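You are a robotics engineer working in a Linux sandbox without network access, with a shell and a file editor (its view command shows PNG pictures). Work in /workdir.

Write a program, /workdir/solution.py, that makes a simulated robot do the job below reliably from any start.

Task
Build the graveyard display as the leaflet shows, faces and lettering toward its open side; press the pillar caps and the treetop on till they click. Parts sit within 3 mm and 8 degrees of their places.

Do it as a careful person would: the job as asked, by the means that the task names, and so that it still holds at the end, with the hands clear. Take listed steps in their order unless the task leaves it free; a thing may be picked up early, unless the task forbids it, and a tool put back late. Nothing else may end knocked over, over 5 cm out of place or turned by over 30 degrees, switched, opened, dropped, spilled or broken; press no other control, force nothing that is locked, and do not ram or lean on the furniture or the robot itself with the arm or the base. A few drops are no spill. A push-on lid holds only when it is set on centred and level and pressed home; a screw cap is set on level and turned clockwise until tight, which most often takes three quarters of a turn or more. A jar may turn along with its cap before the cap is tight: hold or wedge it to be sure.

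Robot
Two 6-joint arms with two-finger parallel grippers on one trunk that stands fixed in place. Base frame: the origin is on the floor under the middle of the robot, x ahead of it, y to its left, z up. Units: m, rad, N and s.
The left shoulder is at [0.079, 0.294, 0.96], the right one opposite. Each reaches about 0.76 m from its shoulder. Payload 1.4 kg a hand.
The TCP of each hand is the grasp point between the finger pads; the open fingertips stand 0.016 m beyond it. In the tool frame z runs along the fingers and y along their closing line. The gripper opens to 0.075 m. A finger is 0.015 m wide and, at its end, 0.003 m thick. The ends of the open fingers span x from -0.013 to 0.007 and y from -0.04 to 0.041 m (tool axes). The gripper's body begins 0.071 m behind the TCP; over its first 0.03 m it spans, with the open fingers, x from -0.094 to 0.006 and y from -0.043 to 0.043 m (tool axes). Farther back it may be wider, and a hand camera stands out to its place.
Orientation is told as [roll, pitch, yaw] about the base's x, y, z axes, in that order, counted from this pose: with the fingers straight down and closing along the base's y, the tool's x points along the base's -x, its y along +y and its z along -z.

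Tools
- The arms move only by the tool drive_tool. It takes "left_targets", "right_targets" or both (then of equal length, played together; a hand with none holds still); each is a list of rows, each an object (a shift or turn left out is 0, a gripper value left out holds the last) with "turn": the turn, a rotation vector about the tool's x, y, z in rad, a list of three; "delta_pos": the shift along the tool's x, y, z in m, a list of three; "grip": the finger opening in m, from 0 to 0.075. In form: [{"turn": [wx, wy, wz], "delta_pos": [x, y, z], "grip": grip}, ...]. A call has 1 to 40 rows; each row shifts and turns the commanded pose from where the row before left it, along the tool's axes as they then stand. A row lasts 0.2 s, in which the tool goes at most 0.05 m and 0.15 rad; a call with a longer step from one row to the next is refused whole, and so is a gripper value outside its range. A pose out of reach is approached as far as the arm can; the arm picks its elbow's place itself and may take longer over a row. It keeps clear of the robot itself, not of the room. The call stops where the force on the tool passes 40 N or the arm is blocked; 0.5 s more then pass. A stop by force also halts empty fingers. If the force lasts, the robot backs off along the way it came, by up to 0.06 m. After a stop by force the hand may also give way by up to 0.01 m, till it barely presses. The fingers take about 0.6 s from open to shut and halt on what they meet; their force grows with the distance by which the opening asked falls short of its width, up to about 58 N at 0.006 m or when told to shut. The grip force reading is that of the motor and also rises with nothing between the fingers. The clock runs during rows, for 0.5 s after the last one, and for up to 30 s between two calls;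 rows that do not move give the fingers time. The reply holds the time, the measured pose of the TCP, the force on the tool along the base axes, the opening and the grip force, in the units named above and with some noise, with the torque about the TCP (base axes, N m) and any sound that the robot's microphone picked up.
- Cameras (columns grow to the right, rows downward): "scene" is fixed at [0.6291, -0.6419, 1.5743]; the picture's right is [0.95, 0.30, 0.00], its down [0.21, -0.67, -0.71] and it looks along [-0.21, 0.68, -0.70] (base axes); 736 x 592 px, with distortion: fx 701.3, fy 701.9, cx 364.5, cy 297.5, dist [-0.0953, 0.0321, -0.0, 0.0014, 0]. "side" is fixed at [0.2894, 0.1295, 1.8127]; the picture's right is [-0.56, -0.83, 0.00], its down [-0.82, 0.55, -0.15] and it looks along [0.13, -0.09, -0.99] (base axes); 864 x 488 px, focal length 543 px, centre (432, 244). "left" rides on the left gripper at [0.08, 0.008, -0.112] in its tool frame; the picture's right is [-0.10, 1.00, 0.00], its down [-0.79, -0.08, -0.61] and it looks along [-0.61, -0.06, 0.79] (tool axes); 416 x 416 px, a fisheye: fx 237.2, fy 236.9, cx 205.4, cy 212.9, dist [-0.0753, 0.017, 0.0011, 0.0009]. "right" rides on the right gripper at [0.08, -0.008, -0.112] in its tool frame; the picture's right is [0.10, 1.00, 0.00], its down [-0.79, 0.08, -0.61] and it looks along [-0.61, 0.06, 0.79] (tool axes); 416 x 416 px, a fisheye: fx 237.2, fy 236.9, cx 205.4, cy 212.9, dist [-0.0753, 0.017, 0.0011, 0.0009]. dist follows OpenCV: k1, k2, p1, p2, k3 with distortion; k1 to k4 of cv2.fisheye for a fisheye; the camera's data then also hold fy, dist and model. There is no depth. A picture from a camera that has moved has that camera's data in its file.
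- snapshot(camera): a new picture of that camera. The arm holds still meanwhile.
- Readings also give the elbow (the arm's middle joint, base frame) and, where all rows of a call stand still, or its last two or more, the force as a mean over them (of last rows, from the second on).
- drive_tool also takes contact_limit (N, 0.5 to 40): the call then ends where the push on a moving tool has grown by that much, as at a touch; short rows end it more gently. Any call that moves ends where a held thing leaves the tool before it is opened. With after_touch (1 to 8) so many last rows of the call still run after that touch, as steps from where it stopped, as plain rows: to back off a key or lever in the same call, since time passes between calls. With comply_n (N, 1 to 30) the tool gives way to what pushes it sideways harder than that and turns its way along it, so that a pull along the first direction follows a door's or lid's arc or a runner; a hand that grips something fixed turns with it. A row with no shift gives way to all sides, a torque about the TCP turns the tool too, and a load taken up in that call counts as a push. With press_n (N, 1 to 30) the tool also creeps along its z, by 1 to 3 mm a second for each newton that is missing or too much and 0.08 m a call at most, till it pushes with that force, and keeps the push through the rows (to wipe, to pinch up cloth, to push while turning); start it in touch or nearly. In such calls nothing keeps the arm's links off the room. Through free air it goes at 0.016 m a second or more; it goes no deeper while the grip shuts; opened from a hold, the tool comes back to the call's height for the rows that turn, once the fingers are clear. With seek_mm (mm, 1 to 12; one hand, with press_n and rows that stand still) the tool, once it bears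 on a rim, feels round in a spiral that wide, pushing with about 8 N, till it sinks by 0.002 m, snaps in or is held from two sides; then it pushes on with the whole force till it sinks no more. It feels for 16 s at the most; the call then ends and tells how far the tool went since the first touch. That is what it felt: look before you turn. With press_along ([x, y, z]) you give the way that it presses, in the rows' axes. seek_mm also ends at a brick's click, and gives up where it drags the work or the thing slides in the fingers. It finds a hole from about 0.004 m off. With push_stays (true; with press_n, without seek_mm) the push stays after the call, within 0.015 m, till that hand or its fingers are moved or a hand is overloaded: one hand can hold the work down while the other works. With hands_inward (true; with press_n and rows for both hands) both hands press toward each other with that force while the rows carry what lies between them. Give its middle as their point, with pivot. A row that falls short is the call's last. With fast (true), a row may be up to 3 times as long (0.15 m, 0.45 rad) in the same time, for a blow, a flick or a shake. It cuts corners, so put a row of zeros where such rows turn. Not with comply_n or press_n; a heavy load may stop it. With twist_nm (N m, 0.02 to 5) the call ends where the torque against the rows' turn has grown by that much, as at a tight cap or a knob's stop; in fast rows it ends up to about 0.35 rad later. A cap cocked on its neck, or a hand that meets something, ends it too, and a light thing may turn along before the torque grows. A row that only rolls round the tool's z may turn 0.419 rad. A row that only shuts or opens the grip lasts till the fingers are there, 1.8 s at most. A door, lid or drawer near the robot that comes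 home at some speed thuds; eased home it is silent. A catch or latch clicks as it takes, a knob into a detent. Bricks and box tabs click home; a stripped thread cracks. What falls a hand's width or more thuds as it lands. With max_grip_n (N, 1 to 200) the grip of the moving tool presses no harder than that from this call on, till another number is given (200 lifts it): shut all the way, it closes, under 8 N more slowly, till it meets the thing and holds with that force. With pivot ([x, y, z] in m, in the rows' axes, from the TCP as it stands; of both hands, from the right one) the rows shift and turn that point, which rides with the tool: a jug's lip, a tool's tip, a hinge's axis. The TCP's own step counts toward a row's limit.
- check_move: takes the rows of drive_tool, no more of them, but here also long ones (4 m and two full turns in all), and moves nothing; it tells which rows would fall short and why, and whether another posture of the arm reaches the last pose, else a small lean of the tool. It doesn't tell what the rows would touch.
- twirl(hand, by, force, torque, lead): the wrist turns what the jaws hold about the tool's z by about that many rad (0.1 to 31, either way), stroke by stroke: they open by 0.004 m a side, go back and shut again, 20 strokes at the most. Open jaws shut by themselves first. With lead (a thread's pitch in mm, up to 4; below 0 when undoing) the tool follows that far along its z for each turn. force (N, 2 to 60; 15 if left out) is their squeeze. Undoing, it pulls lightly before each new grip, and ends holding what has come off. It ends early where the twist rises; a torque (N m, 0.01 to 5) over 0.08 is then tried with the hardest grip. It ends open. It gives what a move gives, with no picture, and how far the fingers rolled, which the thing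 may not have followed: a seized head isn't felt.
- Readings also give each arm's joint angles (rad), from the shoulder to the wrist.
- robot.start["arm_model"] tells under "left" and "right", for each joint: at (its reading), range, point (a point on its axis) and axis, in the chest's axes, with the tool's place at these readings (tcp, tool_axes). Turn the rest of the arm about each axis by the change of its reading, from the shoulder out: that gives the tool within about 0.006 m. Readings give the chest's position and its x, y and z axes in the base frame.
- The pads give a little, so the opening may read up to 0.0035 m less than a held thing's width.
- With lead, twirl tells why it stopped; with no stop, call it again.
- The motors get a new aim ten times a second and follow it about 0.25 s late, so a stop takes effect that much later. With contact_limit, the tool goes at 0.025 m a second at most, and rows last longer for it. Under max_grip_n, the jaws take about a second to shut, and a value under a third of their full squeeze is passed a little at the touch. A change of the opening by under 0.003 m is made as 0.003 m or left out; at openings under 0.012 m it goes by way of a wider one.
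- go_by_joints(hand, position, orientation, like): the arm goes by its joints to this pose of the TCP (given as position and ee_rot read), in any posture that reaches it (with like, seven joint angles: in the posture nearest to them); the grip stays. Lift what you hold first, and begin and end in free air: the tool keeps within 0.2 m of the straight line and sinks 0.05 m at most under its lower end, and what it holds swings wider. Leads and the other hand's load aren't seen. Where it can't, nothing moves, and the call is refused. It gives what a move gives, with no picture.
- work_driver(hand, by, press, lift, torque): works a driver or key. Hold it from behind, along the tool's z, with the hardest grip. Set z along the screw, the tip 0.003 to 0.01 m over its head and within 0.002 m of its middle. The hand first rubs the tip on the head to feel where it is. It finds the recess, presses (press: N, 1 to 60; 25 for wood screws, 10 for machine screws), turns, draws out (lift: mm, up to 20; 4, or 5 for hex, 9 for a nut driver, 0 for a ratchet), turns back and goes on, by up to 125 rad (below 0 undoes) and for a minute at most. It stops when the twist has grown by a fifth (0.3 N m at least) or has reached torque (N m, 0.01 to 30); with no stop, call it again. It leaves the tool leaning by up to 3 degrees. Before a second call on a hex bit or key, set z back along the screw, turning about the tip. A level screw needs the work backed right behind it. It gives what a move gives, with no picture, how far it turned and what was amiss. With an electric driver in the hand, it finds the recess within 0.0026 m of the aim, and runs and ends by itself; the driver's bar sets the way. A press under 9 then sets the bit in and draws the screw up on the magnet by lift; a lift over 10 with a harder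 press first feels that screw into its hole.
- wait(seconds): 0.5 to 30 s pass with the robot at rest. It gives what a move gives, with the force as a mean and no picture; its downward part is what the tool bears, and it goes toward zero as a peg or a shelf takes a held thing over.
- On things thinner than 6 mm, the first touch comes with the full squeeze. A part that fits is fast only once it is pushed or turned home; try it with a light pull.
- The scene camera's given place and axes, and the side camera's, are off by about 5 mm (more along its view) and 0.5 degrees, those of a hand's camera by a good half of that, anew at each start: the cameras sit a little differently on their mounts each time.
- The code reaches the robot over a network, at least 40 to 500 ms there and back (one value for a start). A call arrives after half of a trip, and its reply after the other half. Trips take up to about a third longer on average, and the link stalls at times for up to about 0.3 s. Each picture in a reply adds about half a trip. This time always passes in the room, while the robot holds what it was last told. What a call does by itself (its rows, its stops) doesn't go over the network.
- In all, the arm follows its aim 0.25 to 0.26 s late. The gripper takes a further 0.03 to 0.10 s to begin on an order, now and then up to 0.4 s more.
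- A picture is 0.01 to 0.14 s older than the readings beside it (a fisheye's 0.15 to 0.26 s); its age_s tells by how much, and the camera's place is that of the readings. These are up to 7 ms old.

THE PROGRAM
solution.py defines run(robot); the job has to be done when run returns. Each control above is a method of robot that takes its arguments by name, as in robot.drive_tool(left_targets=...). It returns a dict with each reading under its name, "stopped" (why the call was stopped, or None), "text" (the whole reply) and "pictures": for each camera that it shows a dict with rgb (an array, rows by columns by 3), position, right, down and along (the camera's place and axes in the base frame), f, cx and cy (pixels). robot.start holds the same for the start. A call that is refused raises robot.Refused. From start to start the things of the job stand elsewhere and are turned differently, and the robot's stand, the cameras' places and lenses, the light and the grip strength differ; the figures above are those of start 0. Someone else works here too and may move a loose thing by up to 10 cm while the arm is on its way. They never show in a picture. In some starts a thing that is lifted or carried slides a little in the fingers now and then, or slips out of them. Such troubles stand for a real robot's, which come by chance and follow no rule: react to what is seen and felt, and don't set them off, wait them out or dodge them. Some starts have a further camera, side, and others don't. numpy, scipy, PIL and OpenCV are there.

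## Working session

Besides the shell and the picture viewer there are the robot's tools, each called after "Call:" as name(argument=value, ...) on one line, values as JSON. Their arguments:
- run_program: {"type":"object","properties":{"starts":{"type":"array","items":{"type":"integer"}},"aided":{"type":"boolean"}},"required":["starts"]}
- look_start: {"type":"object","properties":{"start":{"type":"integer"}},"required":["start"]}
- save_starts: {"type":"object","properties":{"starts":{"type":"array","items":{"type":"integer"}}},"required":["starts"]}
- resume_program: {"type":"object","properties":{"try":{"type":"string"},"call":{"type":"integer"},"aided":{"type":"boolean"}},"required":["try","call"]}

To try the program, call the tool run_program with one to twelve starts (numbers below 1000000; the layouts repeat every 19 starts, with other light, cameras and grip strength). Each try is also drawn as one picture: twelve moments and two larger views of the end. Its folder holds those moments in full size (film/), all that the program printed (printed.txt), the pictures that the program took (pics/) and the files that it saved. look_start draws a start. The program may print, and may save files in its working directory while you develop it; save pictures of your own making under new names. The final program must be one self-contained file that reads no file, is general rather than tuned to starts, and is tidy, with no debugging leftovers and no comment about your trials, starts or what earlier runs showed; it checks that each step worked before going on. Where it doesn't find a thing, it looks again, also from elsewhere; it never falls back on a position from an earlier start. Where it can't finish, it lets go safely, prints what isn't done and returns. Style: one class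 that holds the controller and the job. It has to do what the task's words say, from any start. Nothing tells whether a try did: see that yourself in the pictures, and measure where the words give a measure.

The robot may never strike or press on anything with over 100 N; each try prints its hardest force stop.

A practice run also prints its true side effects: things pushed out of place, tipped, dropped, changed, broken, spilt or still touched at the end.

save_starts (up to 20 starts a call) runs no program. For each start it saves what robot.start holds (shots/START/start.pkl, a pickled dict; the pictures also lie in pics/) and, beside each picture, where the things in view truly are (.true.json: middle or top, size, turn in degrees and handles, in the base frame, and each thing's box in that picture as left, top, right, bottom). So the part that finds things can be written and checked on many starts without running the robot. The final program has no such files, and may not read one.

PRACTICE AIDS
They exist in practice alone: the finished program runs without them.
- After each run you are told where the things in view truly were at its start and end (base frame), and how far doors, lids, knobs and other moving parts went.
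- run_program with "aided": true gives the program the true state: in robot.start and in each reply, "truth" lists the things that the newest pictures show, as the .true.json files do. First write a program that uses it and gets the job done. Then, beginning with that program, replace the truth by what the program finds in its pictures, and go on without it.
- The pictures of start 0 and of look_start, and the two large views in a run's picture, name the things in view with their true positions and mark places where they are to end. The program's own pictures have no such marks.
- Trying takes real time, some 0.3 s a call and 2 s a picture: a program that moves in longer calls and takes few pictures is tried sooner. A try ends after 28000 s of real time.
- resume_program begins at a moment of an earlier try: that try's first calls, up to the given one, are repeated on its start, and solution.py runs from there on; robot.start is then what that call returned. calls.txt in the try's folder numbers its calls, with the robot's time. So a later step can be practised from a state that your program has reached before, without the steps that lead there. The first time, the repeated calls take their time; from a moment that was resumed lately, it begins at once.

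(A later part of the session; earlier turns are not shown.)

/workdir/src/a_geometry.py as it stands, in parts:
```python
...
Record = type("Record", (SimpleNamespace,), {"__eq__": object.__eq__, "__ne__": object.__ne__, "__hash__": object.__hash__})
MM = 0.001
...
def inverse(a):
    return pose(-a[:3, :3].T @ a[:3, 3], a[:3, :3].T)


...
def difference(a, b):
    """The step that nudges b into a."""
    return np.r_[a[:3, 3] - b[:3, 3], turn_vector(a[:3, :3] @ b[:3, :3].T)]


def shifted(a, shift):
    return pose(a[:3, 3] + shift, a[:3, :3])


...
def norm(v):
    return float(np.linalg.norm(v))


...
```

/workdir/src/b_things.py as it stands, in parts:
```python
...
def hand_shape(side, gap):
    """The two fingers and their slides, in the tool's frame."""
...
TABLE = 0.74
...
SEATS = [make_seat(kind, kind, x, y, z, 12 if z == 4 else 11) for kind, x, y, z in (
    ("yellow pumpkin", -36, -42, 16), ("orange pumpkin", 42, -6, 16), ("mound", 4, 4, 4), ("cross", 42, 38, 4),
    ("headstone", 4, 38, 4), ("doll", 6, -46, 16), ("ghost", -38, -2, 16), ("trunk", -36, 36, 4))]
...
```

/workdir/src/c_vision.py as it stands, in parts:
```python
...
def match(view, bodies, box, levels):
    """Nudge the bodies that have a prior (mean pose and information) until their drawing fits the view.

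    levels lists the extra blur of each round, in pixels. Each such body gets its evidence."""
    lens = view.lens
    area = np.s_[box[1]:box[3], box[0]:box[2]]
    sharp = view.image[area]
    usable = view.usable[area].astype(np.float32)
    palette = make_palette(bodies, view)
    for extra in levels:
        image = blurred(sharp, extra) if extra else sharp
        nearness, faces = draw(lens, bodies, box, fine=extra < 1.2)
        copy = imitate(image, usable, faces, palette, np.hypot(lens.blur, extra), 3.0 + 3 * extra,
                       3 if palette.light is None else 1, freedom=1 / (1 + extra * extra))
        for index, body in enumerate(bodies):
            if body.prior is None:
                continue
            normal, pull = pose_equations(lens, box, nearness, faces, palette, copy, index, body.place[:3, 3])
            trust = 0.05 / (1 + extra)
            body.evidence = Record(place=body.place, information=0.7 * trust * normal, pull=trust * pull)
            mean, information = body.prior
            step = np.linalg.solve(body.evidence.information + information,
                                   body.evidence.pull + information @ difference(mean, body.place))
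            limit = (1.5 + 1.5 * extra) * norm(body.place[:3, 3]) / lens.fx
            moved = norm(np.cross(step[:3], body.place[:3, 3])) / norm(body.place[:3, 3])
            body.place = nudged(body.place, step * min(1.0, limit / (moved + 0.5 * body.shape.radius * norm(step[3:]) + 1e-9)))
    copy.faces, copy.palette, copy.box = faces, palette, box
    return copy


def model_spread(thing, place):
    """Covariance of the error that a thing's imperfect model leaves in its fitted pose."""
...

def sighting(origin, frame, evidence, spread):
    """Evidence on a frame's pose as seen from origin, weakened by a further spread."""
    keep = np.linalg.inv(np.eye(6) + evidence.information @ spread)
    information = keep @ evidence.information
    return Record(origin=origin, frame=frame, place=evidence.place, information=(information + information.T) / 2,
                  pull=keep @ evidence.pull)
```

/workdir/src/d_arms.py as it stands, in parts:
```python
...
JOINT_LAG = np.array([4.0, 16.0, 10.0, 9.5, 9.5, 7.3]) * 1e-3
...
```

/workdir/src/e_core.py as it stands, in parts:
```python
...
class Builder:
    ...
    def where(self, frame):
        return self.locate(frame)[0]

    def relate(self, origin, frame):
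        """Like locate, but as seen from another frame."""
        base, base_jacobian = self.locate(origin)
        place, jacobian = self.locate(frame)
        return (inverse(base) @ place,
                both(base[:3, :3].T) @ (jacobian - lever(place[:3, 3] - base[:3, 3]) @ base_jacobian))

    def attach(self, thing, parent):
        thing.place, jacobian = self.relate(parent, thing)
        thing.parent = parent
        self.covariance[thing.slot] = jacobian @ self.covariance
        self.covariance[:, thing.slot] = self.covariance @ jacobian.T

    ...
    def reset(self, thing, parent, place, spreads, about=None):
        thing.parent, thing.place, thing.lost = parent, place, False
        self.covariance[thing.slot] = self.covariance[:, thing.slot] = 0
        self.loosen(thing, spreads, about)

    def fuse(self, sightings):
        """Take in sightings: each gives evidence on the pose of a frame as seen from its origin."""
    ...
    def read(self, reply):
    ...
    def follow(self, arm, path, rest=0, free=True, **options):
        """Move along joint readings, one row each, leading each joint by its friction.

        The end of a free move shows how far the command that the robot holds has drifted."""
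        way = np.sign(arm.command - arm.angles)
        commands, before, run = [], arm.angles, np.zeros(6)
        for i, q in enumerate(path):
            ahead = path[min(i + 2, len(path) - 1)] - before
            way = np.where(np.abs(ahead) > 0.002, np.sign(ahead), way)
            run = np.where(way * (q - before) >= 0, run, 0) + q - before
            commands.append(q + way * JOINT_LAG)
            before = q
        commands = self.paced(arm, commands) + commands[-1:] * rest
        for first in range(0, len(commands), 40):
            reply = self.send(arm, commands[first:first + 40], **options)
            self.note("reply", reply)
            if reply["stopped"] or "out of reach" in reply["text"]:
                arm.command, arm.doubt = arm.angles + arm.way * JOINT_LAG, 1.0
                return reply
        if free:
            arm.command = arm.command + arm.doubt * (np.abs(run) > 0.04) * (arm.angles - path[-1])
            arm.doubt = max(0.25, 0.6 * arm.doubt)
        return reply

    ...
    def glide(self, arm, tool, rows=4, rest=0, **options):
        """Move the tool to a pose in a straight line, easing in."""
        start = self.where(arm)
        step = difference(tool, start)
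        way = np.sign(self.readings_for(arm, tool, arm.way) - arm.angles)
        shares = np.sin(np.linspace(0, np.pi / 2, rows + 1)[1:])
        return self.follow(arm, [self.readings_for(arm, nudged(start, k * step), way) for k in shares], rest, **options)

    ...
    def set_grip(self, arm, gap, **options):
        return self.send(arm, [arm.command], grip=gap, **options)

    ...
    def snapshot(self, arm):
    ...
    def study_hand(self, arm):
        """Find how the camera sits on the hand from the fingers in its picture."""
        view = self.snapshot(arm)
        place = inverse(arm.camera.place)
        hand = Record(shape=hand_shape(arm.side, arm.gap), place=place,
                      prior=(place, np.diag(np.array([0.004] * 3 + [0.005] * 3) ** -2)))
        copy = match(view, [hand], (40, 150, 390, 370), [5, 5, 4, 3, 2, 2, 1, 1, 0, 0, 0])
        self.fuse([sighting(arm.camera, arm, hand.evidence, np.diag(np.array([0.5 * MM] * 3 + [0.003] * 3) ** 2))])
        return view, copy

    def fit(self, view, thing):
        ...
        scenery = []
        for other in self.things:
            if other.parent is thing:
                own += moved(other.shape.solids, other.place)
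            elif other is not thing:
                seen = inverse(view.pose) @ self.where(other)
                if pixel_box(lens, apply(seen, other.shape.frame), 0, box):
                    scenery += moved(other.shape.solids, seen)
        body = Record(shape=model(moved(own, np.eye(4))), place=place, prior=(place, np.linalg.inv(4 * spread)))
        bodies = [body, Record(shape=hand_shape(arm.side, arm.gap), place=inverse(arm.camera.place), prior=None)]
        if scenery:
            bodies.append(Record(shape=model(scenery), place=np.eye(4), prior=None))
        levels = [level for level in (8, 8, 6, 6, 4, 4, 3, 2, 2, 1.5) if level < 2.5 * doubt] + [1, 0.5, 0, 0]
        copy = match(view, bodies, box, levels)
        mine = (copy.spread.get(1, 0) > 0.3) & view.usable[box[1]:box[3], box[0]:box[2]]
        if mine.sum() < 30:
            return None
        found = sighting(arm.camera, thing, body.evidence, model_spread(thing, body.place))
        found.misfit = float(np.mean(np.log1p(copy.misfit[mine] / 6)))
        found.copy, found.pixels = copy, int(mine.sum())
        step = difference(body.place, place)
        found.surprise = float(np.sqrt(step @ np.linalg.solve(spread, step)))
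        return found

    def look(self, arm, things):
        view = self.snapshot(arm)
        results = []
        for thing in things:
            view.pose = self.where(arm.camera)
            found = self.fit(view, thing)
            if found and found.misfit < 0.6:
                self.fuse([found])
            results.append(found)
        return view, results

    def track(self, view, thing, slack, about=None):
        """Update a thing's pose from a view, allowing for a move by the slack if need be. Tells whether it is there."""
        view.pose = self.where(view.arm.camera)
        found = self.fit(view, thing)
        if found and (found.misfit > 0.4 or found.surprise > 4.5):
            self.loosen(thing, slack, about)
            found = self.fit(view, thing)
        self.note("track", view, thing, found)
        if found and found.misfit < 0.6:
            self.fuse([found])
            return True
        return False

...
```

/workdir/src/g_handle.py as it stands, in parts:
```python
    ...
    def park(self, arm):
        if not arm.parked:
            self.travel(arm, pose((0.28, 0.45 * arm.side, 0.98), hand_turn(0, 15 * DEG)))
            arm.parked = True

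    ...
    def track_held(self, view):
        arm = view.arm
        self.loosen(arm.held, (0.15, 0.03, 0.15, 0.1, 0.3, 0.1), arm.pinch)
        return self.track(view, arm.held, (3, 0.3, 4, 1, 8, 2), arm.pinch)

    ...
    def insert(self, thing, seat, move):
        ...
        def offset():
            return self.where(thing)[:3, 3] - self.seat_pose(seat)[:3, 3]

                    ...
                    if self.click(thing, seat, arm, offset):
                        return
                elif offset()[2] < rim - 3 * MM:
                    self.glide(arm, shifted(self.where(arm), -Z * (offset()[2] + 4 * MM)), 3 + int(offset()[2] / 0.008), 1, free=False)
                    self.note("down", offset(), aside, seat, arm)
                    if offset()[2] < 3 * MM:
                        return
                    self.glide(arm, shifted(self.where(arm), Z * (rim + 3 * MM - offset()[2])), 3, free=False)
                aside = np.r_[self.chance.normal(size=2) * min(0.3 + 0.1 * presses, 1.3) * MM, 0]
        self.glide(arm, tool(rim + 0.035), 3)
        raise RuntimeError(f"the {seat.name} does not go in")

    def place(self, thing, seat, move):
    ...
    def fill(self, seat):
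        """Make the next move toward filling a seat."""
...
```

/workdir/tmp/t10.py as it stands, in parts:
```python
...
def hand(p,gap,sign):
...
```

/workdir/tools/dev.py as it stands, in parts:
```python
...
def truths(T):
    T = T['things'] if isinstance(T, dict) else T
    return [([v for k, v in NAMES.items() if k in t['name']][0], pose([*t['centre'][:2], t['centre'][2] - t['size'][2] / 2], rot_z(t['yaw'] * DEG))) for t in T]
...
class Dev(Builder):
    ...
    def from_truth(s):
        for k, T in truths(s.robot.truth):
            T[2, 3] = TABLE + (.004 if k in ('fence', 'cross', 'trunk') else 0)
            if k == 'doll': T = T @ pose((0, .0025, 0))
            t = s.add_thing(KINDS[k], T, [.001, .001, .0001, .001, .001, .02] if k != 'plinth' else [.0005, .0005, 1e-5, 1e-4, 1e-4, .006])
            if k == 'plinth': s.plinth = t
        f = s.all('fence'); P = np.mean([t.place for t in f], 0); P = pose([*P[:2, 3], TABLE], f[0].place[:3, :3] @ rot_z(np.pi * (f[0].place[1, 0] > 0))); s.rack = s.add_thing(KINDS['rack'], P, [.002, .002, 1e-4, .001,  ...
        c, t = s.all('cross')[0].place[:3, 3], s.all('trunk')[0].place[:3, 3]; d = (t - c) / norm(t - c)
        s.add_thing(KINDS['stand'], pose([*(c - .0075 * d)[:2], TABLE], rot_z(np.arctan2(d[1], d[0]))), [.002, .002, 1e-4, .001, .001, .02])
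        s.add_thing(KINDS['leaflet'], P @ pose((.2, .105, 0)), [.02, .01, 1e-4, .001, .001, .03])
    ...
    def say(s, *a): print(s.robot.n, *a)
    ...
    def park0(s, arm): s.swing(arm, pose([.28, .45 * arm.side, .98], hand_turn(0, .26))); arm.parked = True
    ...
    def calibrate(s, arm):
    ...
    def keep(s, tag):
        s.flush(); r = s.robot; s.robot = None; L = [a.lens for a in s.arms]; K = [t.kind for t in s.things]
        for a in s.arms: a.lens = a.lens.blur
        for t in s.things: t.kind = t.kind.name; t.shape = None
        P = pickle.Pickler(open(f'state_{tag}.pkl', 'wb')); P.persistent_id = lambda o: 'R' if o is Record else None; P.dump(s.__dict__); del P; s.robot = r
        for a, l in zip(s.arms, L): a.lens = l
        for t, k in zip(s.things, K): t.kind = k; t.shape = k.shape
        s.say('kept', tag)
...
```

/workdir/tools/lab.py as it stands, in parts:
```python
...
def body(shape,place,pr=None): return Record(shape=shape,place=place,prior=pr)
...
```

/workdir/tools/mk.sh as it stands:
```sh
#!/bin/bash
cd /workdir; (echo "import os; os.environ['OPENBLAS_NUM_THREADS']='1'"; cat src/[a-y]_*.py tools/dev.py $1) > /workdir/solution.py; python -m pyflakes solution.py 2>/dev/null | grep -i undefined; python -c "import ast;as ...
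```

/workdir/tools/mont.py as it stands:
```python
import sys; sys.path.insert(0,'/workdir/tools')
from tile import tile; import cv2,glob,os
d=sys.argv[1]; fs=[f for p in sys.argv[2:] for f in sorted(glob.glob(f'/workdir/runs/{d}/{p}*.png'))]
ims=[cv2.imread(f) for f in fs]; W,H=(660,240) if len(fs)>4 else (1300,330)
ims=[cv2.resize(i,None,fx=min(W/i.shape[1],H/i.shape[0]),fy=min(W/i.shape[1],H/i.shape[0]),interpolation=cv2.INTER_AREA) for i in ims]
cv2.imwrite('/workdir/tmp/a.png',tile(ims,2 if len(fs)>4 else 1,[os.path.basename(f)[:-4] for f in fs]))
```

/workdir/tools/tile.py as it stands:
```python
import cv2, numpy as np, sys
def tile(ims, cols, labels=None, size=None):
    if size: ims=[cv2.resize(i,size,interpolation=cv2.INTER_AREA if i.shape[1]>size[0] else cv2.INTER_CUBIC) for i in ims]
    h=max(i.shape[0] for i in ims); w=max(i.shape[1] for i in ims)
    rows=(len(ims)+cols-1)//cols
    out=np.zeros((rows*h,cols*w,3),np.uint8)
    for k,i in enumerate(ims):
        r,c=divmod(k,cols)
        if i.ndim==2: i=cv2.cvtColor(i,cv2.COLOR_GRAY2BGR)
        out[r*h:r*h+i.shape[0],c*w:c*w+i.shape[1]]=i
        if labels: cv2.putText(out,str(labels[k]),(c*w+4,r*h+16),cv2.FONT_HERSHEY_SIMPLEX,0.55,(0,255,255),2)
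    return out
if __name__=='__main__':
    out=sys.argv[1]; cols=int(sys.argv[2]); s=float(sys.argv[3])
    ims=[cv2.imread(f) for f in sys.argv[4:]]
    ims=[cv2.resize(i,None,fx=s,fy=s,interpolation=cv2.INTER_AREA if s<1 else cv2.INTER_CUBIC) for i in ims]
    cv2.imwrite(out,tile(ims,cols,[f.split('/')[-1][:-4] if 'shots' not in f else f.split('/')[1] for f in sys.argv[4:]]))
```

View /workdir/tmp/a.png

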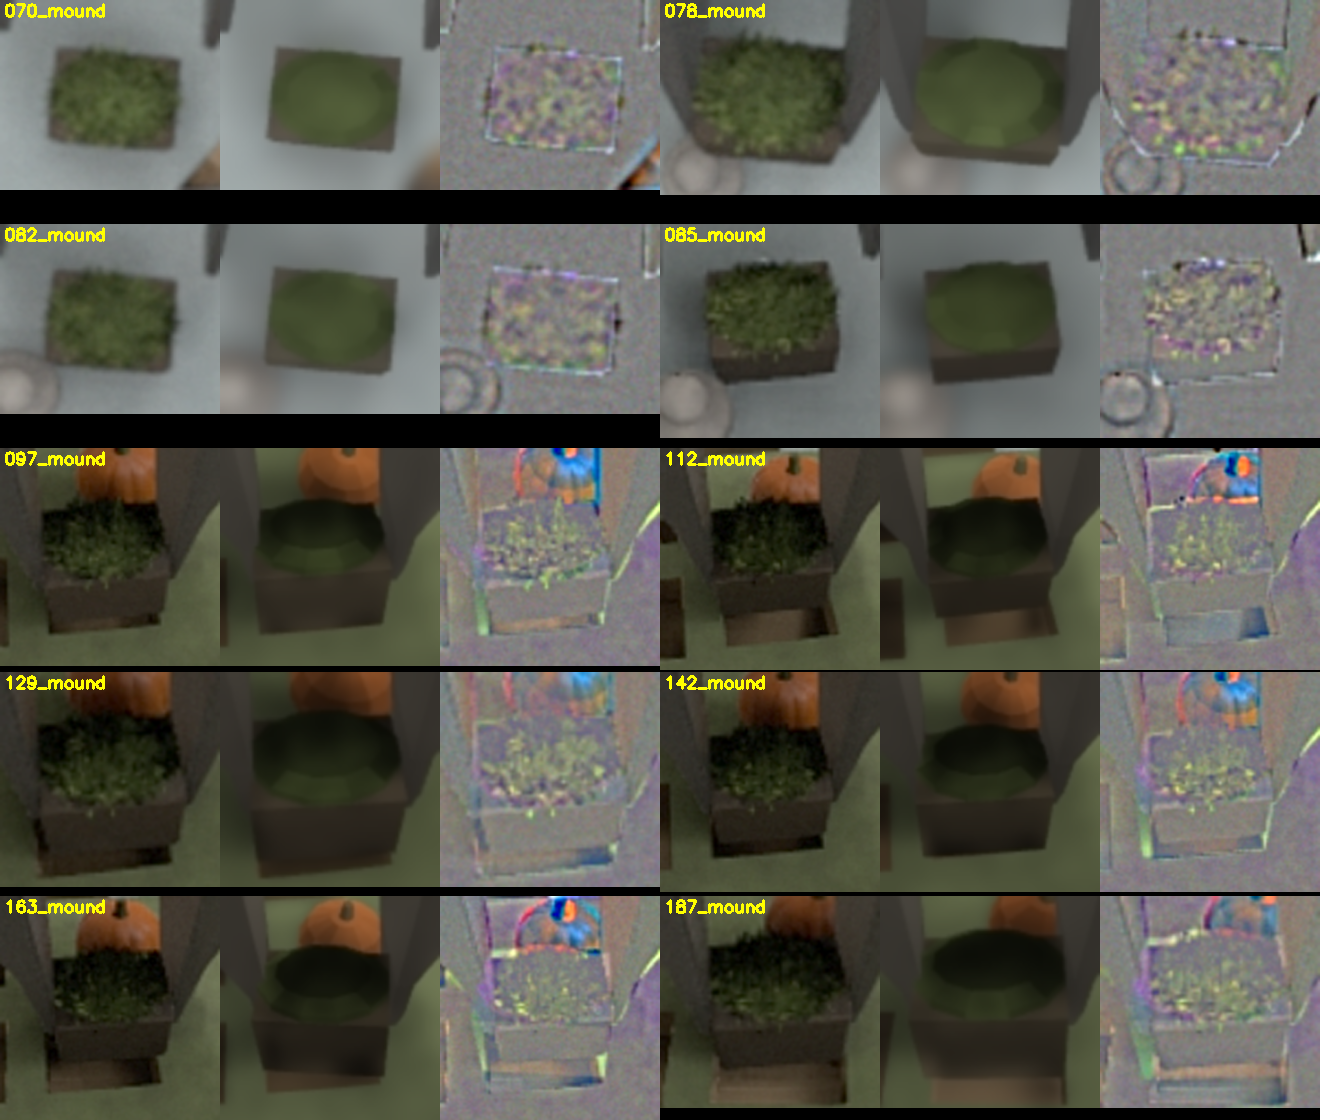

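```bash
cd /workdir && cat tools/refine.py; sed -n 1,40p tmp/t24.py | cut -c1-220
```

```text
exec(open('/workdir/tools/lab.py').read())
import base as B, multiprocessing as mp, copy as _copy
def mount(v):
    h=v.cam; T=pose(v.reply[h+'_position'],B.from_rpy(v.reply[h+'_ee_rot'])); return inverse(T)@v.pose
def pieces(shape): return [p for s in shape.solids for p in [s]+list(s.holes)]
def facemap(new,old):
    m=np.zeros(len(new.normals),int)
    for a,b in zip(pieces(new),pieces(old)):
        d=a.normals@b.normals.T
        m[a.first:a.first+len(a.normals)]=b.first+d.argmax(1)
    return m
def paint(faces,pal,sigma):
    h,w=faces.shape[1:]; own=pal.owner[faces]
    col=pal.base*np.exp(pal.shade[:,None]+pal.tint[pal.group]).astype(np.float32); col[0]=0
    light=pal.light.ravel()[own*(h*w)+np.arange(h*w).reshape(h,w)]
    return as_filmed((col.take(faces,0)*light[...,None]).mean(0)+(own==0).mean(0,dtype=np.float32)[...,None]*pal.ground,sigma)
_G={}
def _work(k):
    it=_G['items'][k]; P=_G['P']; build=_G['build']; X=_G['X'][it.key]; v=it.view; extra=_G['extra']; free=_G['free']
    def shp(n=None,h=0):
        key=(it.args,n)
        if key not in _G['cache']:
            Q=dict(P)
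            if n: Q[n]+=h
            _G['cache'][key]=build(Record(**Q),*it.args)
        return _G['cache'][key]
    S=shp(); place=it.pre@X; others=it.others
    box=it.box or pixel_box(v.lens,apply(place,S.frame),10)
    area=np.s_[box[1]:box[3],box[0]:box[2]]; im=v.image[area]; im=blurred(im,extra) if extra else im
    bodies=[body(S,place)]+others; sigma=np.hypot(getattr(v,'blur',v.lens.blur),extra)
    pal=make_palette(bodies,v); near,faces=draw(v.lens,bodies,box)
    c=imitate(im,v.usable[area].astype(np.float32),faces,pal,sigma,_G['reach']+2*extra,6,freedom=1/(1+extra**2)); c.box=box
    cost=float(np.sum(np.log1p(c.misfit/6)*v.usable[area]))
    if free is None: return cost,trio(v,c,it.zoom)
    J=[]; h=_G['h']*(1+extra); n0=len(S.normals)
    for j in range(6):
        s=np.zeros(6); s[j]=h*1e-3/(1 if j<3 else S.radius)
        J.append((paint(draw(v.lens,[body(S,it.pre@nudged(X,s))]+others,box)[1],pal,sigma)-c.painting).ravel()/s[j])
    for n in free:
        S2=shp(n,h); f=draw(v.lens,[body(S2,place)]+others,box)[1]
        m=np.r_[0,1+facemap(S2,S),1+n0+np.arange(sum(len(o.shape.normals) for o in others))].astype(np.int32)
        J.append((paint(m[f],pal,sigma)-c.painting).ravel()/h)
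    J=np.array(J); J=(J.reshape(len(J),-1,3)@STRESS_HUE.T).reshape(len(J),-1); w=np.repeat(c.weight.ravel(),3); k=np.abs(J).max(0)>0; J=J[:,k].astype(float); Jw=J*w[k]
    return cost,0.05*Jw@J.T,0.05*Jw@c.error.ravel()[k]
def item(view,key,pre=np.eye(4),args=(),others=(),box=None,zoom=3): return Record(view=view,key=key,pre=pre,args=args,others=list(others),box=box,zoom=zoom)
def pictures(build,P,items,X,extra=0,reach=4):
    _G.update(items=items,P=P,build=build,X=X,extra=extra,free=None,cache={},reach=reach); return [_work(k) for k in range(len(items))]
def refine(build,P,free,items,X,priors,levels,h=0.25,sp=2.0,reach=4,gain=1.3,quiet=False,lens=None):
    P0=dict(P); keys=list(X); n=len(free); cams=[]; n1=n+6*len(keys); N=n1+5*len(cams)
    for extra in levels:
        _G.update(items=items,P=P,build=build,X=X,extra=extra,free=free,cache={},h=h,reach=reach)
        with mp.get_context('fork').Pool(2) as pool: R=pool.map(_work,range(len(items)))
        H=np.zeros((N,N)); g=np.zeros(N)
        for it,(c,A,b) in zip(items,R):
            i=np.r_[n+6*keys.index(it.key)+np.arange(6),np.arange(n)].astype(int); H[np.ix_(i,i)]+=A/gain; g[i]+=b
        for j,f in enumerate(free): H[j,j]+=sp**-2; g[j]+=(P0[f]-P[f])*sp**-2
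        for j,k in enumerate(keys):
            m,I=priors[k]; s=np.s_[n+6*j:n+6*j+6]; H[s,s]+=I; g[s]+=I@difference(m,X[k])
        for j,k in enumerate(cams):
            s=np.s_[n1+5*j:n1+5*j+5]; I=np.diag(np.array(lens or [1e-7]*5)**-2.); H[s,s]+=I
            if lens: g[s]-=I@_lens[k].flaws
        d=np.linalg.solve(H,g)
        if lens:
            for j,k in enumerate(cams): setlens(k,_lens[k].flaws+d[n1+5*j:n1+5*j+5],_lens[k].blur)
        for j,f in enumerate(free): P[f]+=np.clip(d[j],-1-extra,1+extra)
        for j,k in enumerate(keys): X[k]=nudged(X[k],d[n+6*j:n+6*j+6])
        if not quiet: print('level',extra,'cost',round(sum(r[0] for r in R)),'step',np.abs(d[:n]).max() if n else 0,flush=True)
    sd=np.sqrt(np.diag(np.linalg.inv(H)))
    print(', '.join(f'{f}={P[f]:.2f}'+(f'(~{sd[j]:.1f})' if sd[j]>0.15 else '') for j,f in enumerate(free)))
    if lens:
        for j,k in enumerate(cams): print(k,_lens[k].flaws*[1e3,1,1,1e3,1e3],sd[n1+5*j:n1+5*j+5]*[1e3,1,1,1e3,1e3])
    return P,X
def snaps(name,cam=None): return [i for i,(c,a,r) in enumerate(log(name)) if c=='snapshot' and cam in (None,a['camera'])]
D6=np.array([1e3]*3+[1/DEG]*3)
exec(open('/workdir/tools/refine.py').read())
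out,T,Bn,TH=pickle.load(open('runs/017_start1/close.pkl','rb'))
lens=make_lens(pickle.load(open('shots/1/start.pkl','rb'))['pictures']['left'])
def views(tag,blur):
    V=[]
    for v in out:
        if v.tag==tag:
            m=draw(lens,[Record(shape=hand_shape(1 if v.cam=='left' else -1,v.gap),place=inverse(v.mount))],(0,0,416,416),False)[1][0]>0
            V.append(Record(lens=lens,image=v.image.astype(np.float32),pose=v.pose,cast=np.ones(3),blur=blur,usable=v.usable&~(cv2.dilate(m.astype(np.uint8),np.ones((9,9)))>0)))
    return V
def go(name,build,P,fixed,V,W,pr,levels,sp=2.,zoom=3):
    fn=f'tmp/shape2_{name}.pkl'
    if os.path.exists(fn): Q,W=pickle.load(open(fn,'rb')); P.update({k:v for k,v in Q.items() if k in P and k not in fixed})
    items=[item(v,0,pre=inverse(v.pose),zoom=zoom) for v in V]; X={0:W}; pr=(W,np.diag(np.array(pr)**-2.))
    refine(build,P,[],items,X,{0:pr},[3,2,1,1],quiet=True); free=[k for k in P if k not in fixed]
    refine(build,P,free,items,X,{0:pr},levels,quiet=True,h=.3,sp=sp); W=X[0]
    items=[item(v,i,pre=inverse(v.pose),zoom=zoom) for i,v in enumerate(V)]; X={i:W for i in range(len(V))}
    refine(build,P,free,items,X,{i:prior(W,.0003,.004) for i in X},[0,0,0],quiet=False,h=.3,sp=sp)
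    pickle.dump((P,W),open(fn,'wb')); print(W[:3,3],lean_of(W)/DEG,W[:3,:3])
    cv2.imwrite('tmp/a.png',tile([r[1] for r in pictures(build,P,items,X)],2)); return P,W
if __name__=='__main__' and sys.argv[1]=='tree':
    N=dict(a=[(-4,3,15),(-10,8,28),(-12,10,35),(-17.5,11,47.5)],b=[(-11,7,26),(-17,2,29),(-22,.5,35.5)],c=[(-11,10,33),(-5,10.5,39),(-.5,12,47)],
           d=[(4,3,15),(11,7,27),(15,8,35),(19.5,10,43.5)],e=[(14,7,33),(11.5,1,39),(11.7,-1,47.5)],
           f=[(0,-4,15),(0,-11,26),(-.5,-14,34),(1.5,-19,42)],g=[(-.5,-13,33),(-3.5,-8,40),(-7,-5,48)],h=[(1,-10,24),(7,-14,28),(12.5,-16,36)],i=[(10,7,25),(5,11,28),(2,14,34)])
    P=dict(r0=8,r1=8.4,z1=2,r2=8.2,z2=16,r3=5,z3=19,hr=3.3,m0=3.4,m1=2.4,m2=1.8,m3=.7,t0=1.4,t1=1.,t2=.5)
    for k,L in N.items():
        for j,p in enumerate(L):
            for c,x in zip('xyz',p): P[f'{k}{j}{c}']=x
    def build(p):
        d=p.__dict__; S=[solid(lathe([(p.r0,0),(p.r1,p.z1),(p.r2,p.z2),(p.r3,p.z3)],sides=14),'bark',[solid(lathe([(p.hr,-3),(p.hr,10)],sides=10),'soil')])]
        for k,L in N.items():
            r=[max(.2,d[('m' if len(L)==4 else 't')+str(j)]) for j in range(len(L))]; pts=[[d[f'{k}{j}{c}'] for c in 'xyz'] for j in range(len(L))]
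            S+=[solid(limb(pts[j],pts[j+1],r[j],r[j+1],6),'bark') for j in range(len(L)-1)]
        return model(S)
    P,W=go('tree',build,P,[],views('tree',.5),pickle.load(open('tmp/treeF.pkl','rb'))@pose((0,0,-.004)),[.002]*3+[.1,.1,.02],[1.5,1.5,1,1,1,.5,.5,0,0],3.)
    for k,L in N.items(): print(k,[tuple(round(P[f'{k}{j}{c}'],1) for c in 'xyz') for j in range(len(L))])
if __name__=='__main__' and sys.argv[1]=='cap':
    def build(p): return model([solid(lathe([(p.r0,0),(p.r1,p.z1),(p.r2,p.z2),(p.r3,p.z3)],sides=16),'stone'),solid(egg((0,0,p.bz),(p.br,p.br,p.bh)),'stone')])
    go('cap',build,dict(r0=9,r1=10,z1=2,r2=9.5,z2=6.5,r3=6,z3=9.5,bz=14,br=5.3,bh=5.3),[],views('cap',.85),pose(apply(Bn,[.179,-.185,0])),[.003,.003,.0001,.001,.001,.001],[1,1,.5,0,0],zoom=4)
if __name__=='__main__' and sys.argv[1]=='doll':
```

```bash
cd /workdir && python - <<'E'
p='src/c_vision.py'; t=open(p).read()
a=t.index("            body.evidence = Record(place=body.place"); b=t.index("            limit = (1.5")
t=t[:a]+'''            keep = np.linalg.inv(np.eye(6) + 0.7 * trust * normal @ body.roughness(body.place))
            information = 0.35 * trust * (keep @ normal + normal @ keep.T)
            body.evidence = Record(place=body.place, information=information, pull=trust * keep @ pull)
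            mean, firmness = body.prior
            step = np.linalg.solve(information + firmness, body.evidence.pull + firmness @ difference(mean, body.place))
'''+t[b:]
t=t[:t.index("def sighting(")]+'''def sighting(origin, frame, place, information, pull=np.zeros(6)):
    """Evidence on a frame's pose as seen from origin, taken at a pose near the true one."""
    return Record(origin=origin, frame=frame, place=place, information=information, pull=pull)


'''
open(p,'w').write(t)

p='src/e_core.py'; t=open(p).read()
t=t.replace('''                      prior=(place, np.diag(np.array([0.004] * 3 + [0.005] * 3) ** -2)))''','''                      prior=(place, np.diag(np.array([0.004] * 3 + [0.005] * 3) ** -2)),
                      roughness=lambda _: np.diag(np.array([0.5 * MM] * 3 + [0.003] * 3) ** 2))''')
t=t.replace('''[sighting(arm.camera, arm, hand.evidence, np.diag(np.array([0.5 * MM] * 3 + [0.003] * 3) ** 2))]''','''[sighting(arm.camera, arm, **vars(hand.evidence))]''')
t=t.replace('''prior=(place, np.linalg.inv(4 * spread)))''','''prior=(place, np.linalg.inv(2 * spread)),
                      roughness=lambda place: model_spread(thing, place))''')
t=t.replace('''sighting(arm.camera, thing, body.evidence, model_spread(thing, body.place))''','''sighting(arm.camera, thing, **vars(body.evidence))''')
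t=t.replace("hand_shape(arm.side, arm.gap), place=inverse(arm.camera.place), prior=None)]","hand_shape(arm.side, arm.gap + 1.2 * MM * bool(arm.held)), place=inverse(arm.camera.place), prior=None)]")
t=t.replace('''if found and (found.misfit > 0.4 or found.surprise > 4.5):''','''if found and (found.misfit > 0.8 or found.surprise > 4.5):''').replace('''        if found and found.misfit < 0.6:
            self.fuse([found])
            return True''','''        if found and found.misfit < 0.9:
            self.fuse([found])
            return True''')
t=t.replace('''                arm.command, arm.doubt = arm.angles + arm.way * JOINT_LAG, 1.0
''','''                arm.command, arm.doubt = arm.angles + arm.way * JOINT_LAG, 1.0
                if arm.held and "left the tool" in reply["text"]:
                    self.attach(arm.held, None)
                    arm.held.lost, arm.held = True, None
                    raise RuntimeError("a part slipped out of the fingers")
''')
open(p,'w').write(t)

p='src/g_handle.py'; t=open(p).read()
t=t.replace("(3, 0.3, 4, 1, 8, 2), arm.pinch)","(1, 0.1, 3, 0.5, 4, 0.5), arm.pinch)")
t=t.replace('''                aside = np.r_[self.chance''','''                elif presses < 4:
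                    touching = self.relate(self.plinth, thing)[0]
                    touching[2, 3] += rim - 1 * MM - offset()[2]
                    self.fuse([sighting(self.plinth, thing, touching, np.diag([0, 0, (1.0 * MM) ** -2, 0, 0, 0]))])
                aside = np.r_[self.chance''')
open(p,'w').write(t)
E
cat > tmp/e8.py <<'E'
def run(robot):
    s=Dev(robot); s.from_truth(); L,R=s.arms
    s.park0(L); s.calibrate(R); s.park0(R); s.calibrate(L); s.keep('cal')
    for seat in SEATS[:15]:
        for k in range(4):
            if seat.name in s.seated or any(n not in s.seated for n in seat.on): break
            try: s.fill(seat)
            except RuntimeError as e:
                s.say('FAILED',e)
                if any(a.held for a in s.arms): s.keep('stuck'); return
                if 'no way' in str(e): break
                if 'slipped' in str(e):
                    t=[t for t in s.things if t.lost][0]; a=[a for a in s.arms if not a.parked][0]; s.set_grip(a,.04); s.glide(a,shifted(s.where(a),Z*.04),3,3); s.snapshot(a)
                    T=min([T for k,T in truths(s.robot.truth) if k==t.kind.name],key=lambda T:norm(T[:2,3]-t.place[:2,3])); s.say('truth',T[:3,3]); T[2,3]=TABLE
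                    s.reset(t,None,T,(1.5,1.5,.1,.1,.1,1))
        s.keep(seat.name.replace(' ','_'))
    s.park(L); s.park(R); s.keep('fenced')
    pickle.dump(s.robot.log,open('log.pkl','wb'))
    print('\n'*150)
E
sed -i "s/\[.0005, .0005, 1e-5, 1e-4, 1e-4, .006\]/[.001, .001, 1e-5, 1e-4, 1e-4, .01]/; s/\[.001, .001, .0001, .001, .001, .02\] if/[.002, .002, .0001, .001, .001, .02] if/" tools/dev.py
tools/mk.sh tmp/e8.py
```

```text
(no output)
```

Call:
run_program(starts=[1,3], aided=true)

```text
start 1: the program ran to its end; ended at 594 s after 320 calls; force stops 0; side effects: yard trunk is still touched; picture: runs/021_start1/film.png
truly, at the start (base frame, m): display plinth middle [0.456, 0.021, 0.753], turned -91.0 degrees; stone pillar middle [0.563, 0.245, 0.772], turned 86.0 degrees; stone pillar middle [0.279, 0.262, 0.772], turned -115.0 degrees; stone pillar middle [0.284, 0.193, 0.772], turned 37.0 degrees; stone pillar middle [0.339, 0.22, 0.772], turned 169.0 degrees; fence panel middle [0.535, 0.205, 0.766], turned -90.0 degrees; fence panel middle [0.497, 0.205, 0.766], turned -90.0 degrees; fence panel middle [0.459, 0.205, 0.766], turned -90.0 degrees; headstone middle [0.567, -0.131, 0.767], turned 146.0 degrees; stone cross middle [0.5, -0.191, 0.773], turned -90.0 degrees; tree trunk middle [0.5, -0.245, 0.78], turned -90.0 degrees; moss mound middle [0.275, -0.075, 0.753], turned -167.0 degrees; orange model pumpkin middle [0.354, -0.195, 0.755], turned -104.0 degrees; yellow model pumpkin middle [0.636, -0.271, 0.752], turned 127.0 degrees; model ghost middle [0.391, -0.1, 0.76], turned 51.0 degrees; tiny doll middle [0.3, -0.212, 0.762], turned 9.0 degrees
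truly, at the end (base frame, m): display plinth middle [0.456, 0.022, 0.753], turned -91.0 degrees; stone pillar middle [0.563, 0.245, 0.772], turned 86.0 degrees; stone pillar middle [0.279, 0.262, 0.772], turned -115.0 degrees; stone pillar middle [0.284, 0.193, 0.772], turned 37.0 degrees; stone pillar middle [0.339, 0.22, 0.772], turned 169.0 degrees; fence panel middle [0.535, 0.205, 0.766], turned -90.0 degrees; fence panel middle [0.497, 0.205, 0.766], turned -90.0 degrees; fence panel middle [0.459, 0.205, 0.766], turned -90.0 degrees; headstone middle [0.494, 0.017, 0.771], turned -91.0 degrees; stone cross middle [0.494, -0.021, 0.773], turned -91.0 degrees; tree trunk middle [0.495, 0.06, 0.821], turned -32.0 degrees; moss mound middle [0.46, 0.017, 0.757], turned 89.0 degrees; orange model pumpkin middle [0.449, -0.019, 0.771], turned -60.0 degrees; yellow model pumpkin middle [0.636, -0.271, 0.752], turned 127.0 degrees; model ghost middle [0.455, 0.06, 0.776], turned -93.0 degrees; tiny doll middle [0.407, 0.016, 0.778], turned -92.0 degrees
er [-0.83  0.71  0.83] aside [-0.47  0.78] F 1.5
252   try [-0.29  0.63  0.46] aside [-0.47  0.78] F 5.0 err [-0.7 -3.3  1. ]
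255   hover [0.05 0.64 1.04] aside [0.08 0.53] F 1.6
256   try [0.6  0.67 0.77] aside [0.08 0.53] F 5.7 err [-0.9 -2.2  1.3]
259   hover [0.4  0.38 0.97] aside [-0.19  0.72] F 1.2
260   try [1.24 0.86 0.34] aside [-0.19  0.72] F 5.1 err [-1.4 -2.9 -0.2]
263   hover [-1.75 -1.35  5.78] aside [-1.67 -1.33] F -0.06
264   plinth q0.23 s0.7 err 
264   trunk q0.22 s4.3 err [-1.3 -2.2  1.2] [30.21 -0.19 54.36]
266   hover [-1.71 -1.92  0.31] aside [-1.67 -1.33] F 0.1
267   try [-1.4  -2.33 -0.27] aside [-1.67 -1.33] F 4.8 err [-1.7 -3.2  0.2]
270   hover [-0.76  0.99  0.62] aside [-0.86  1.48] F -0.5
271   try [-0.46  0.92  0.03] aside [-0.86  1.48] F 5.0 err [-1.9 -2.8 -0.5]
274   hover [1.18 1.31 0.83] aside [1.28 0.44] F 0.4
275   try [1.72 1.09 0.06] aside [1.28 0.44] F 4.8 err [-1.7 -3.7 -0.4]
278   hover [2.03 0.65 6.91] aside [0.87 0.48] F -0.04
279   plinth q0.24 s0.8 err 
279   trunk q0.24 s1.9 err [-1.5 -3.   0.4] [31.86 -0.2  53.57]
281   hover [0.88 0.28 1.49] aside [0.87 0.48] F 0.2
282   try [ 1.33 -0.03  0.4 ] aside [0.87 0.48] F 5.1 err [-1.2 -2.8  0.9]
285   hover [ 3.64 -0.65  1.41] aside [ 3.54 -0.27] F 0.9
286   try [ 4.2  -0.8   0.81] aside [ 3.54 -0.27] F 5.3 err [-1.3 -3.5  0.3]
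289   hover [2.83 1.45 1.27] aside [2.38 0.24] F -0.3
291   hover [1.55 0.61 1.22] aside [2.38 0.24] F 0.2
292   try [1.82 0.9  0.61] aside [2.38 0.24] F 5.9 err [-1.7 -3.   0.1]
295   hover [ 0.84 -0.05  8.33] aside [ 0.33 -1.06] F 0.1
296   plinth q0.23 s0.5 err 
296   trunk q0.24 s1.1 err [-1.5 -3.3  1.5] [31.43 -0.27 53.34]
298   hover [ 0.83 -1.29  0.75] aside [ 0.33 -1.06] F 0.0
299   try [ 1.71 -1.71  0.26] aside [ 0.33 -1.06] F 5.7 err [-0.8 -3.6  0.8]
302   hover [0.36 0.1  1.13] aside [-0.35  0.91] F 1.0
304   hover [0.67 0.26 1.25] aside [-0.35  0.91] F 1.5
306   hover [0.02 1.05 1.08] aside [-0.35  0.91] F -0.3
307   try [0.71 0.77 0.38] aside [-0.35  0.91] F 3.2 err [-0.8 -3.1 -0.1]
310   hover [-0.7  -1.36  0.83] aside [-1.47 -0.45] F 0.8
312   hover [-1.34 -0.46  1.03] aside [-1.47 -0.45] F 0.0
313   try [-0.88 -0.76  0.23] aside [-1.47 -0.45] F 5.1 err [-1.5 -3.5  0.7]
316   hover [-0.13 -0.26  6.23] aside [-0.11 -0.77] F -0.06
317   plinth q0.24 s0.7 err 
317   trunk q0.22 s1.5 err [-1.9 -3.2  0.9] [31.06 -0.31 53.34]
319   hover [-1.26 -1.07  1.18] aside [-0.11 -0.77] F 1.1
320 FAILED the trunk does not go in
320 kept stuck

start 3: the program ran to its end; ended at 585 s after 306 calls; force stops 0; side effects: yard doll is still touched; picture: runs/021_start3/film.png
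truly, at the start (base frame, m): display plinth middle [0.494, 0.046, 0.753], turned -89.0 degrees; stone pillar middle [0.405, 0.186, 0.772], turned -5.0 degrees; stone pillar middle [0.285, 0.21, 0.772], turned -171.0 degrees; stone pillar middle [0.321, 0.288, 0.772], turned -166.0 degrees; stone pillar middle [0.267, 0.292, 0.772], turned 152.0 degrees; fence panel middle [0.535, 0.255, 0.766], turned -90.0 degrees; fence panel middle [0.497, 0.255, 0.766], turned -90.0 degrees; fence panel middle [0.459, 0.255, 0.766], turned -90.0 degrees; headstone middle [0.425, -0.131, 0.767], turned 92.0 degrees; stone cross middle [0.5, -0.141, 0.773], turned -90.0 degrees; tree trunk middle [0.5, -0.195, 0.78], turned -90.0 degrees; moss mound middle [0.274, -0.113, 0.753], turned -52.0 degrees; orange model pumpkin middle [0.325, -0.113, 0.755], turned -89.0 degrees; yellow model pumpkin middle [0.403, -0.198, 0.752], turned -156.0 degrees; model ghost middle [0.368, -0.076, 0.76], turned -90.0 degrees; tiny doll middle [0.572, -0.122, 0.762], turned -49.0 degrees
truly, at the end (base frame, m): display plinth middle [0.493, 0.046, 0.753], turned -89.0 degrees; stone pillar middle [0.405, 0.186, 0.772], turned -5.0 degrees; stone pillar middle [0.285, 0.21, 0.772], turned -171.0 degrees; stone pillar middle [0.321, 0.288, 0.772], turned -166.0 degrees; stone pillar middle [0.267, 0.292, 0.772], turned 152.0 degrees; fence panel middle [0.535, 0.255, 0.766], turned -90.0 degrees; fence panel middle [0.497, 0.255, 0.766], turned -90.0 degrees; fence panel middle [0.459, 0.255, 0.766], turned -90.0 degrees; headstone middle [0.532, 0.042, 0.771], turned -89.0 degrees; stone cross middle [0.532, 0.005, 0.773], turned -90.0 degrees; tree trunk middle [0.5, -0.195, 0.78], turned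 -90.0 degrees; moss mound middle [0.497, 0.042, 0.757], turned -90.0 degrees; orange model pumpkin middle [0.488, 0.006, 0.771], turned -135.0 degrees; yellow model pumpkin middle [0.452, 0.082, 0.768], turned -74.0 degrees; model ghost middle [0.368, -0.076, 0.76], turned -90.0 degrees; tiny doll middle [0.444, 0.04, 0.829], turned -80.0 degrees
.0 err [ 2.9 -2.8 -1. ]
241   hover [-2.4  -1.06 -0.15] aside [-1.67 -1.33] F 0.1
242   try [-0.53 -0.49 -1.81] aside [-1.67 -1.33] F 3.7 err [ 2.9 -2.2 -1.3]
245   hover [-0.72  1.78  6.47] aside [-0.86  1.48] F -0.05
246   plinth q0.11 s0.7 err 
246   doll q0.55 s0.8 err [ 2.9 -1.9 -0.7] [15.59 -0.31 24.15]
248   hover [-0.76  0.34  0.32] aside [-0.86  1.48] F 0.6
250   hover [-1.1   1.06 -0.31] aside [-0.86  1.48] F -0.1
251   try [ 1.94  1.88 -1.77] aside [-0.86  1.48] F 3.7 err [ 3.2 -2.8 -1.3]
254   hover [1.27 0.36 0.16] aside [1.28 0.44] F 0.0
255   try [ 2.89 -0.   -1.51] aside [1.28 0.44] F 4.6 err [ 3.4 -3.6 -1. ]
258   hover [-0.24 -0.83 -0.13] aside [0.87 0.48] F -0.6
260   hover [0.88 0.94 1.48] aside [0.87 0.48] F -1.1
261   try [ 2.65  0.83 -1.46] aside [0.87 0.48] F 3.9 err [ 4.  -2.8 -1. ]
264   hover [2.92 0.18 6.68] aside [ 3.54 -0.27] F 0.25
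265   plinth q0.11 s0.6 err 
265   doll q0.58 s0.7 err [ 2.5 -1.5 -0.5] [15.76 -0.34 24.13]
267   hover [ 4.32 -1.27  1.09] aside [ 3.54 -0.27] F -0.2
269   hover [3.94 0.64 1.75] aside [ 3.54 -0.27] F 0.5
270   try [ 5.94  0.52 -1.17] aside [ 3.54 -0.27] F 5.7 err [ 4.3 -3.1 -0.7]
273   hover [ 2.63 -0.55  0.69] aside [2.38 0.24] F 0.7
274   try [ 5.24  0.17 -1.19] aside [2.38 0.24] F 3.9 err [ 3.7 -3.6 -0.7]
277   hover [ 1.52 -1.42  0.72] aside [ 0.33 -1.06] F 1.3
279   hover [ 0.13 -1.14  1.31] aside [ 0.33 -1.06] F 1.3
280   try [ 2.96 -0.2  -1.02] aside [ 0.33 -1.06] F 4.7 err [ 3.3 -2.9 -0.5]
283   hover [-0.68  1.79  8.14] aside [-0.35  0.91] F 0.07
284   plinth q0.11 s1.1 err 
284   doll q0.57 s0.6 err [ 2.5 -1.7 -0.6] [15.89 -0.37 24.11]
286   hover [-0.5   1.83  0.64] aside [-0.35  0.91] F 0.0
287   try [ 1.81  1.76 -1.62] aside [-0.35  0.91] F 6.5 err [ 4.2 -2.8 -1.1]
290   hover [-1.75 -0.45  0.66] aside [-1.47 -0.45] F -0.6
291   try [-0.11  0.04 -1.88] aside [-1.47 -0.45] F 4.2 err [ 3.3 -2.7 -1.4]
294   hover [ 0.13 -0.62 -0.06] aside [-0.11 -0.77] F -0.3
295   try [ 3.17  0.82 -1.79] aside [-0.11 -0.77] F 4.3 err [ 3.5 -2.9 -1.3]
298   hover [1.37 1.52 7.65] aside [1.06 1.03] F 0.23
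299   plinth q0.10 s0.6 err 
299   doll q0.53 s0.5 err [ 2.7 -2.2 -0.5] [16.01 -0.4  24.08]
301   hover [0.84 0.35 0.12] aside [1.06 1.03] F 0.6
302   try [ 2.21  0.64 -1.49] aside [1.06 1.03] F 3.6 err [ 2.7 -2.9 -1. ]
304   hover [-0.77  0.5   1.15] aside [-0.15  0.78] F -1.3
305   try [ 0.58  0.72 -1.26] aside [-0.15  0.78] F 4.6 err [ 2.9 -2.9 -0.8]
306 FAILED the doll does not go in
306 kept stuck
```

```bash
cd /workdir && grep -v "hover\|kept\|see \|landed" runs/021_start1/printed.txt | sed -n 4,75p | cut -c1-120 | sed 's/aside.*F/F/; s/  */ /g'; python tools/mont.py 021_start1 '2[0-4]?_trunk' '2[0-3]?_plinth'
```

```text
30 FAILED no way to bring the yellow pumpkin to its place
30 PLAN t54 cpu4 orange pumpkin [ 0.35 -0.2 ] right cost 0.9 final True tilts 0 0 w30 z11 lean False
33 orange pumpkin q0.34 s1.8 err [-2.7 1.9 -0.5]
36 grip 28.3 of 30.0, 53.9 N
41 plinth q0.11 s1.2 err 
41 orange pumpkin q0.48 s1.2 err [-1.7 0.5 -0.2] [-2.55 0. 20.62]
46 try [-0.95 0.64 -5.46] F 0.5 err [-1. -0.2 -1. ]
47 down [-1.09 0.79 -0.44] F 3.4 err [-1.2 -0.1 -0.9]
50 plinth q0.12 s2.2 err 
50 orange pumpkin q0.46 s1.1 err [-1.2 -0.1 -0.6]
50 PLACED orange pumpkin [-1.08 -1.01 0.16 -0.94 1.25 0.31]
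50 PLAN t95 cpu5 mound [ 0.28 -0.07] left cost 7.2 final False tilts 0 0 w24 z18 lean False
53 mound q0.12 s1.2 err [-2.7 1.6 0.2]
56 grip 23.0 of 24.0, 54.0 N
59 mound q0.19 s0.8 err [ 1.3 -0.4 -0.8] [-1.81 0. 27.19]
63 mound q0.16 s0.4 err [ 1.4 -0.3 -0.1]
63 PLAN t127 cpu6 mound [0.39 0.17] left cost 4.9 final True tilts 1 0 w32 z18 lean False
65 mound q0.11 s1.0 err [ 0.9 -0.4 -0.1]
72 grip 31.1 of 32.0, 54.0 N
77 plinth q0.07 s2.6 err 
77 mound q0.18 s2.4 err [-0.3 -1.1 1.7] [-0.55 0. 28.33]
82 try [-0.08 -0.31 -4.83] F 1.1 err [ 0.9 -0.4 0.4]
83 down [-0.17 -0.42 1.3 ] F 3.8 err [ 0.8 -0.6 0.6]
86 plinth q0.08 s3.5 err 
86 mound q0.16 s1.2 err [-0.3 0.3 1.3]
86 PLACED mound [-0.04 -0.52 1.48 1.12 2.25 -0.31]
86 PLAN t169 cpu7 cross [ 0.5 -0.19] right cost 0.8 final True tilts 20 20 w28 z42 lean False
89 cross q0.18 s2.7 err [-3.2 2. -0.3]
92 grip 27.1 of 28.0, 54.2 N
97 plinth q0.12 s2.4 err 
97 cross q0.12 s2.3 err [ 0.6 -0.4 0.1] [14.37 0. 49.79]
102 try [ 1.38 0.36 -2.06] F 3.9 err [ 1.3 -0.5 -1.3]
106 try [ 0.19 -0.2 -7.64] F 0.8 err [ 0.2 -1. -0.9]
107 down [ 0.67 -0.08 -0.45] F 4.8 err [ 0.6 -0.8 -0.7]
110 plinth q0.14 s1.2 err 
110 cross q0.09 s2.2 err [ 0.8 -0.7 -0.7]
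110 PLACED cross [0.15 1.86 0.9 2.8 0.04 0.93]
110 PLAN t214 cpu8 headstone [ 0.57 -0.13] right cost 1.3 final True tilts 30 30 w10 z42 lean False
112 headstone q0.08 s2.0 err [-2.6 1.8 0.3]
119 grip 9.2 of 10.0, 53.6 N
124 plinth q0.15 s2.7 err 
124 headstone q0.19 s3.9 err [-0.1 -2.2 0.7] [23.87 0. 48.6 ]
127 try [-1.02 -0.4 -5.88] F 0.3 err [-1. -1.1 0.4]
128 down [-1.17 -0.69 0.21] F 2.9 err [-1.2 -1.4 -0.5]
131 plinth q0.14 s1.7 err 
131 headstone q0.15 s1.2 err [-1. -1.2 -0.3]
131 PLACED headstone [ 0.64 -0.87 1.28 -1.07 -1.29 0.51]
131 PLAN t253 cpu10 doll [ 0.3 -0.21] right cost 0.6 final True tilts 0 0 w22 z16 lean False
133 doll q0.56 s1.4 err [-2.6 1.6 0.5]
140 grip 19.6 of 22.0, 54.1 N
145 plinth q0.13 s1.9 err 
145 doll q0.59 s0.2 err [ 0.1 -0.7 0.3] [-1.73 0. 24.58]
148 try [ 0.07 -0.56 -6.95] F 0.1 err [ 0.5 -0.6 0.6]
149 down [-0.12 -0.29 -0.06] F 4.0 err [ 1.3 -0.3 0.4]
152 plinth q0.17 s1.2 err 
152 doll q0.52 s0.9 err [ 0.5 -0.3 0.4]
152 PLACED doll [ 0.7 -0.13 0.08 0.71 -0.04 -0.71]
152 PLAN t292 cpu12 ghost [ 0.39 -0.1 ] left cost 0.9 final True tilts 10 10 w22 z20 lean False
155 ghost q0.06 s1.4 err [-2.1 1.6 -0.5]
162 grip 20.2 of 22.0, 54.1 N
168 plinth q0.13 s1.5 err 
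168 ghost q0.27 s1.5 err [-1.1 -3. -0. ] [-2.41 0. 28.81]
177 try [ 0.03 -1.49 -7.58] F 0.4 err [-0.2 -1.5 -0.1]
178 down [ 0.1 -2.21 0.13] F 4.0 err [-0.2 -2.2 -0.4]
181 plinth q0.12 s1.2 err 
181 ghost q0.10 s2.0 err [-0.1 -2.5 -0.4]
181 PLACED ghost [ 1.41 -0. 1.2 -0.04 -1.52 -1.67]
181 PLAN t357 cpu14 trunk [ 0.5 -0.24] right cost 1.1 final True tilts 30 30 w14 z54 lean False
184 trunk q0.24 s1.8 err [-2.4 1.7 -0.5]
187 grip 12.2 of 14.0, 53.8 N
192 plinth q0.23 s2.1 err 
192 trunk q0.21 s3.5 err [ 0.1 -1.2 1.2] [26.72 0. 57.16]
```

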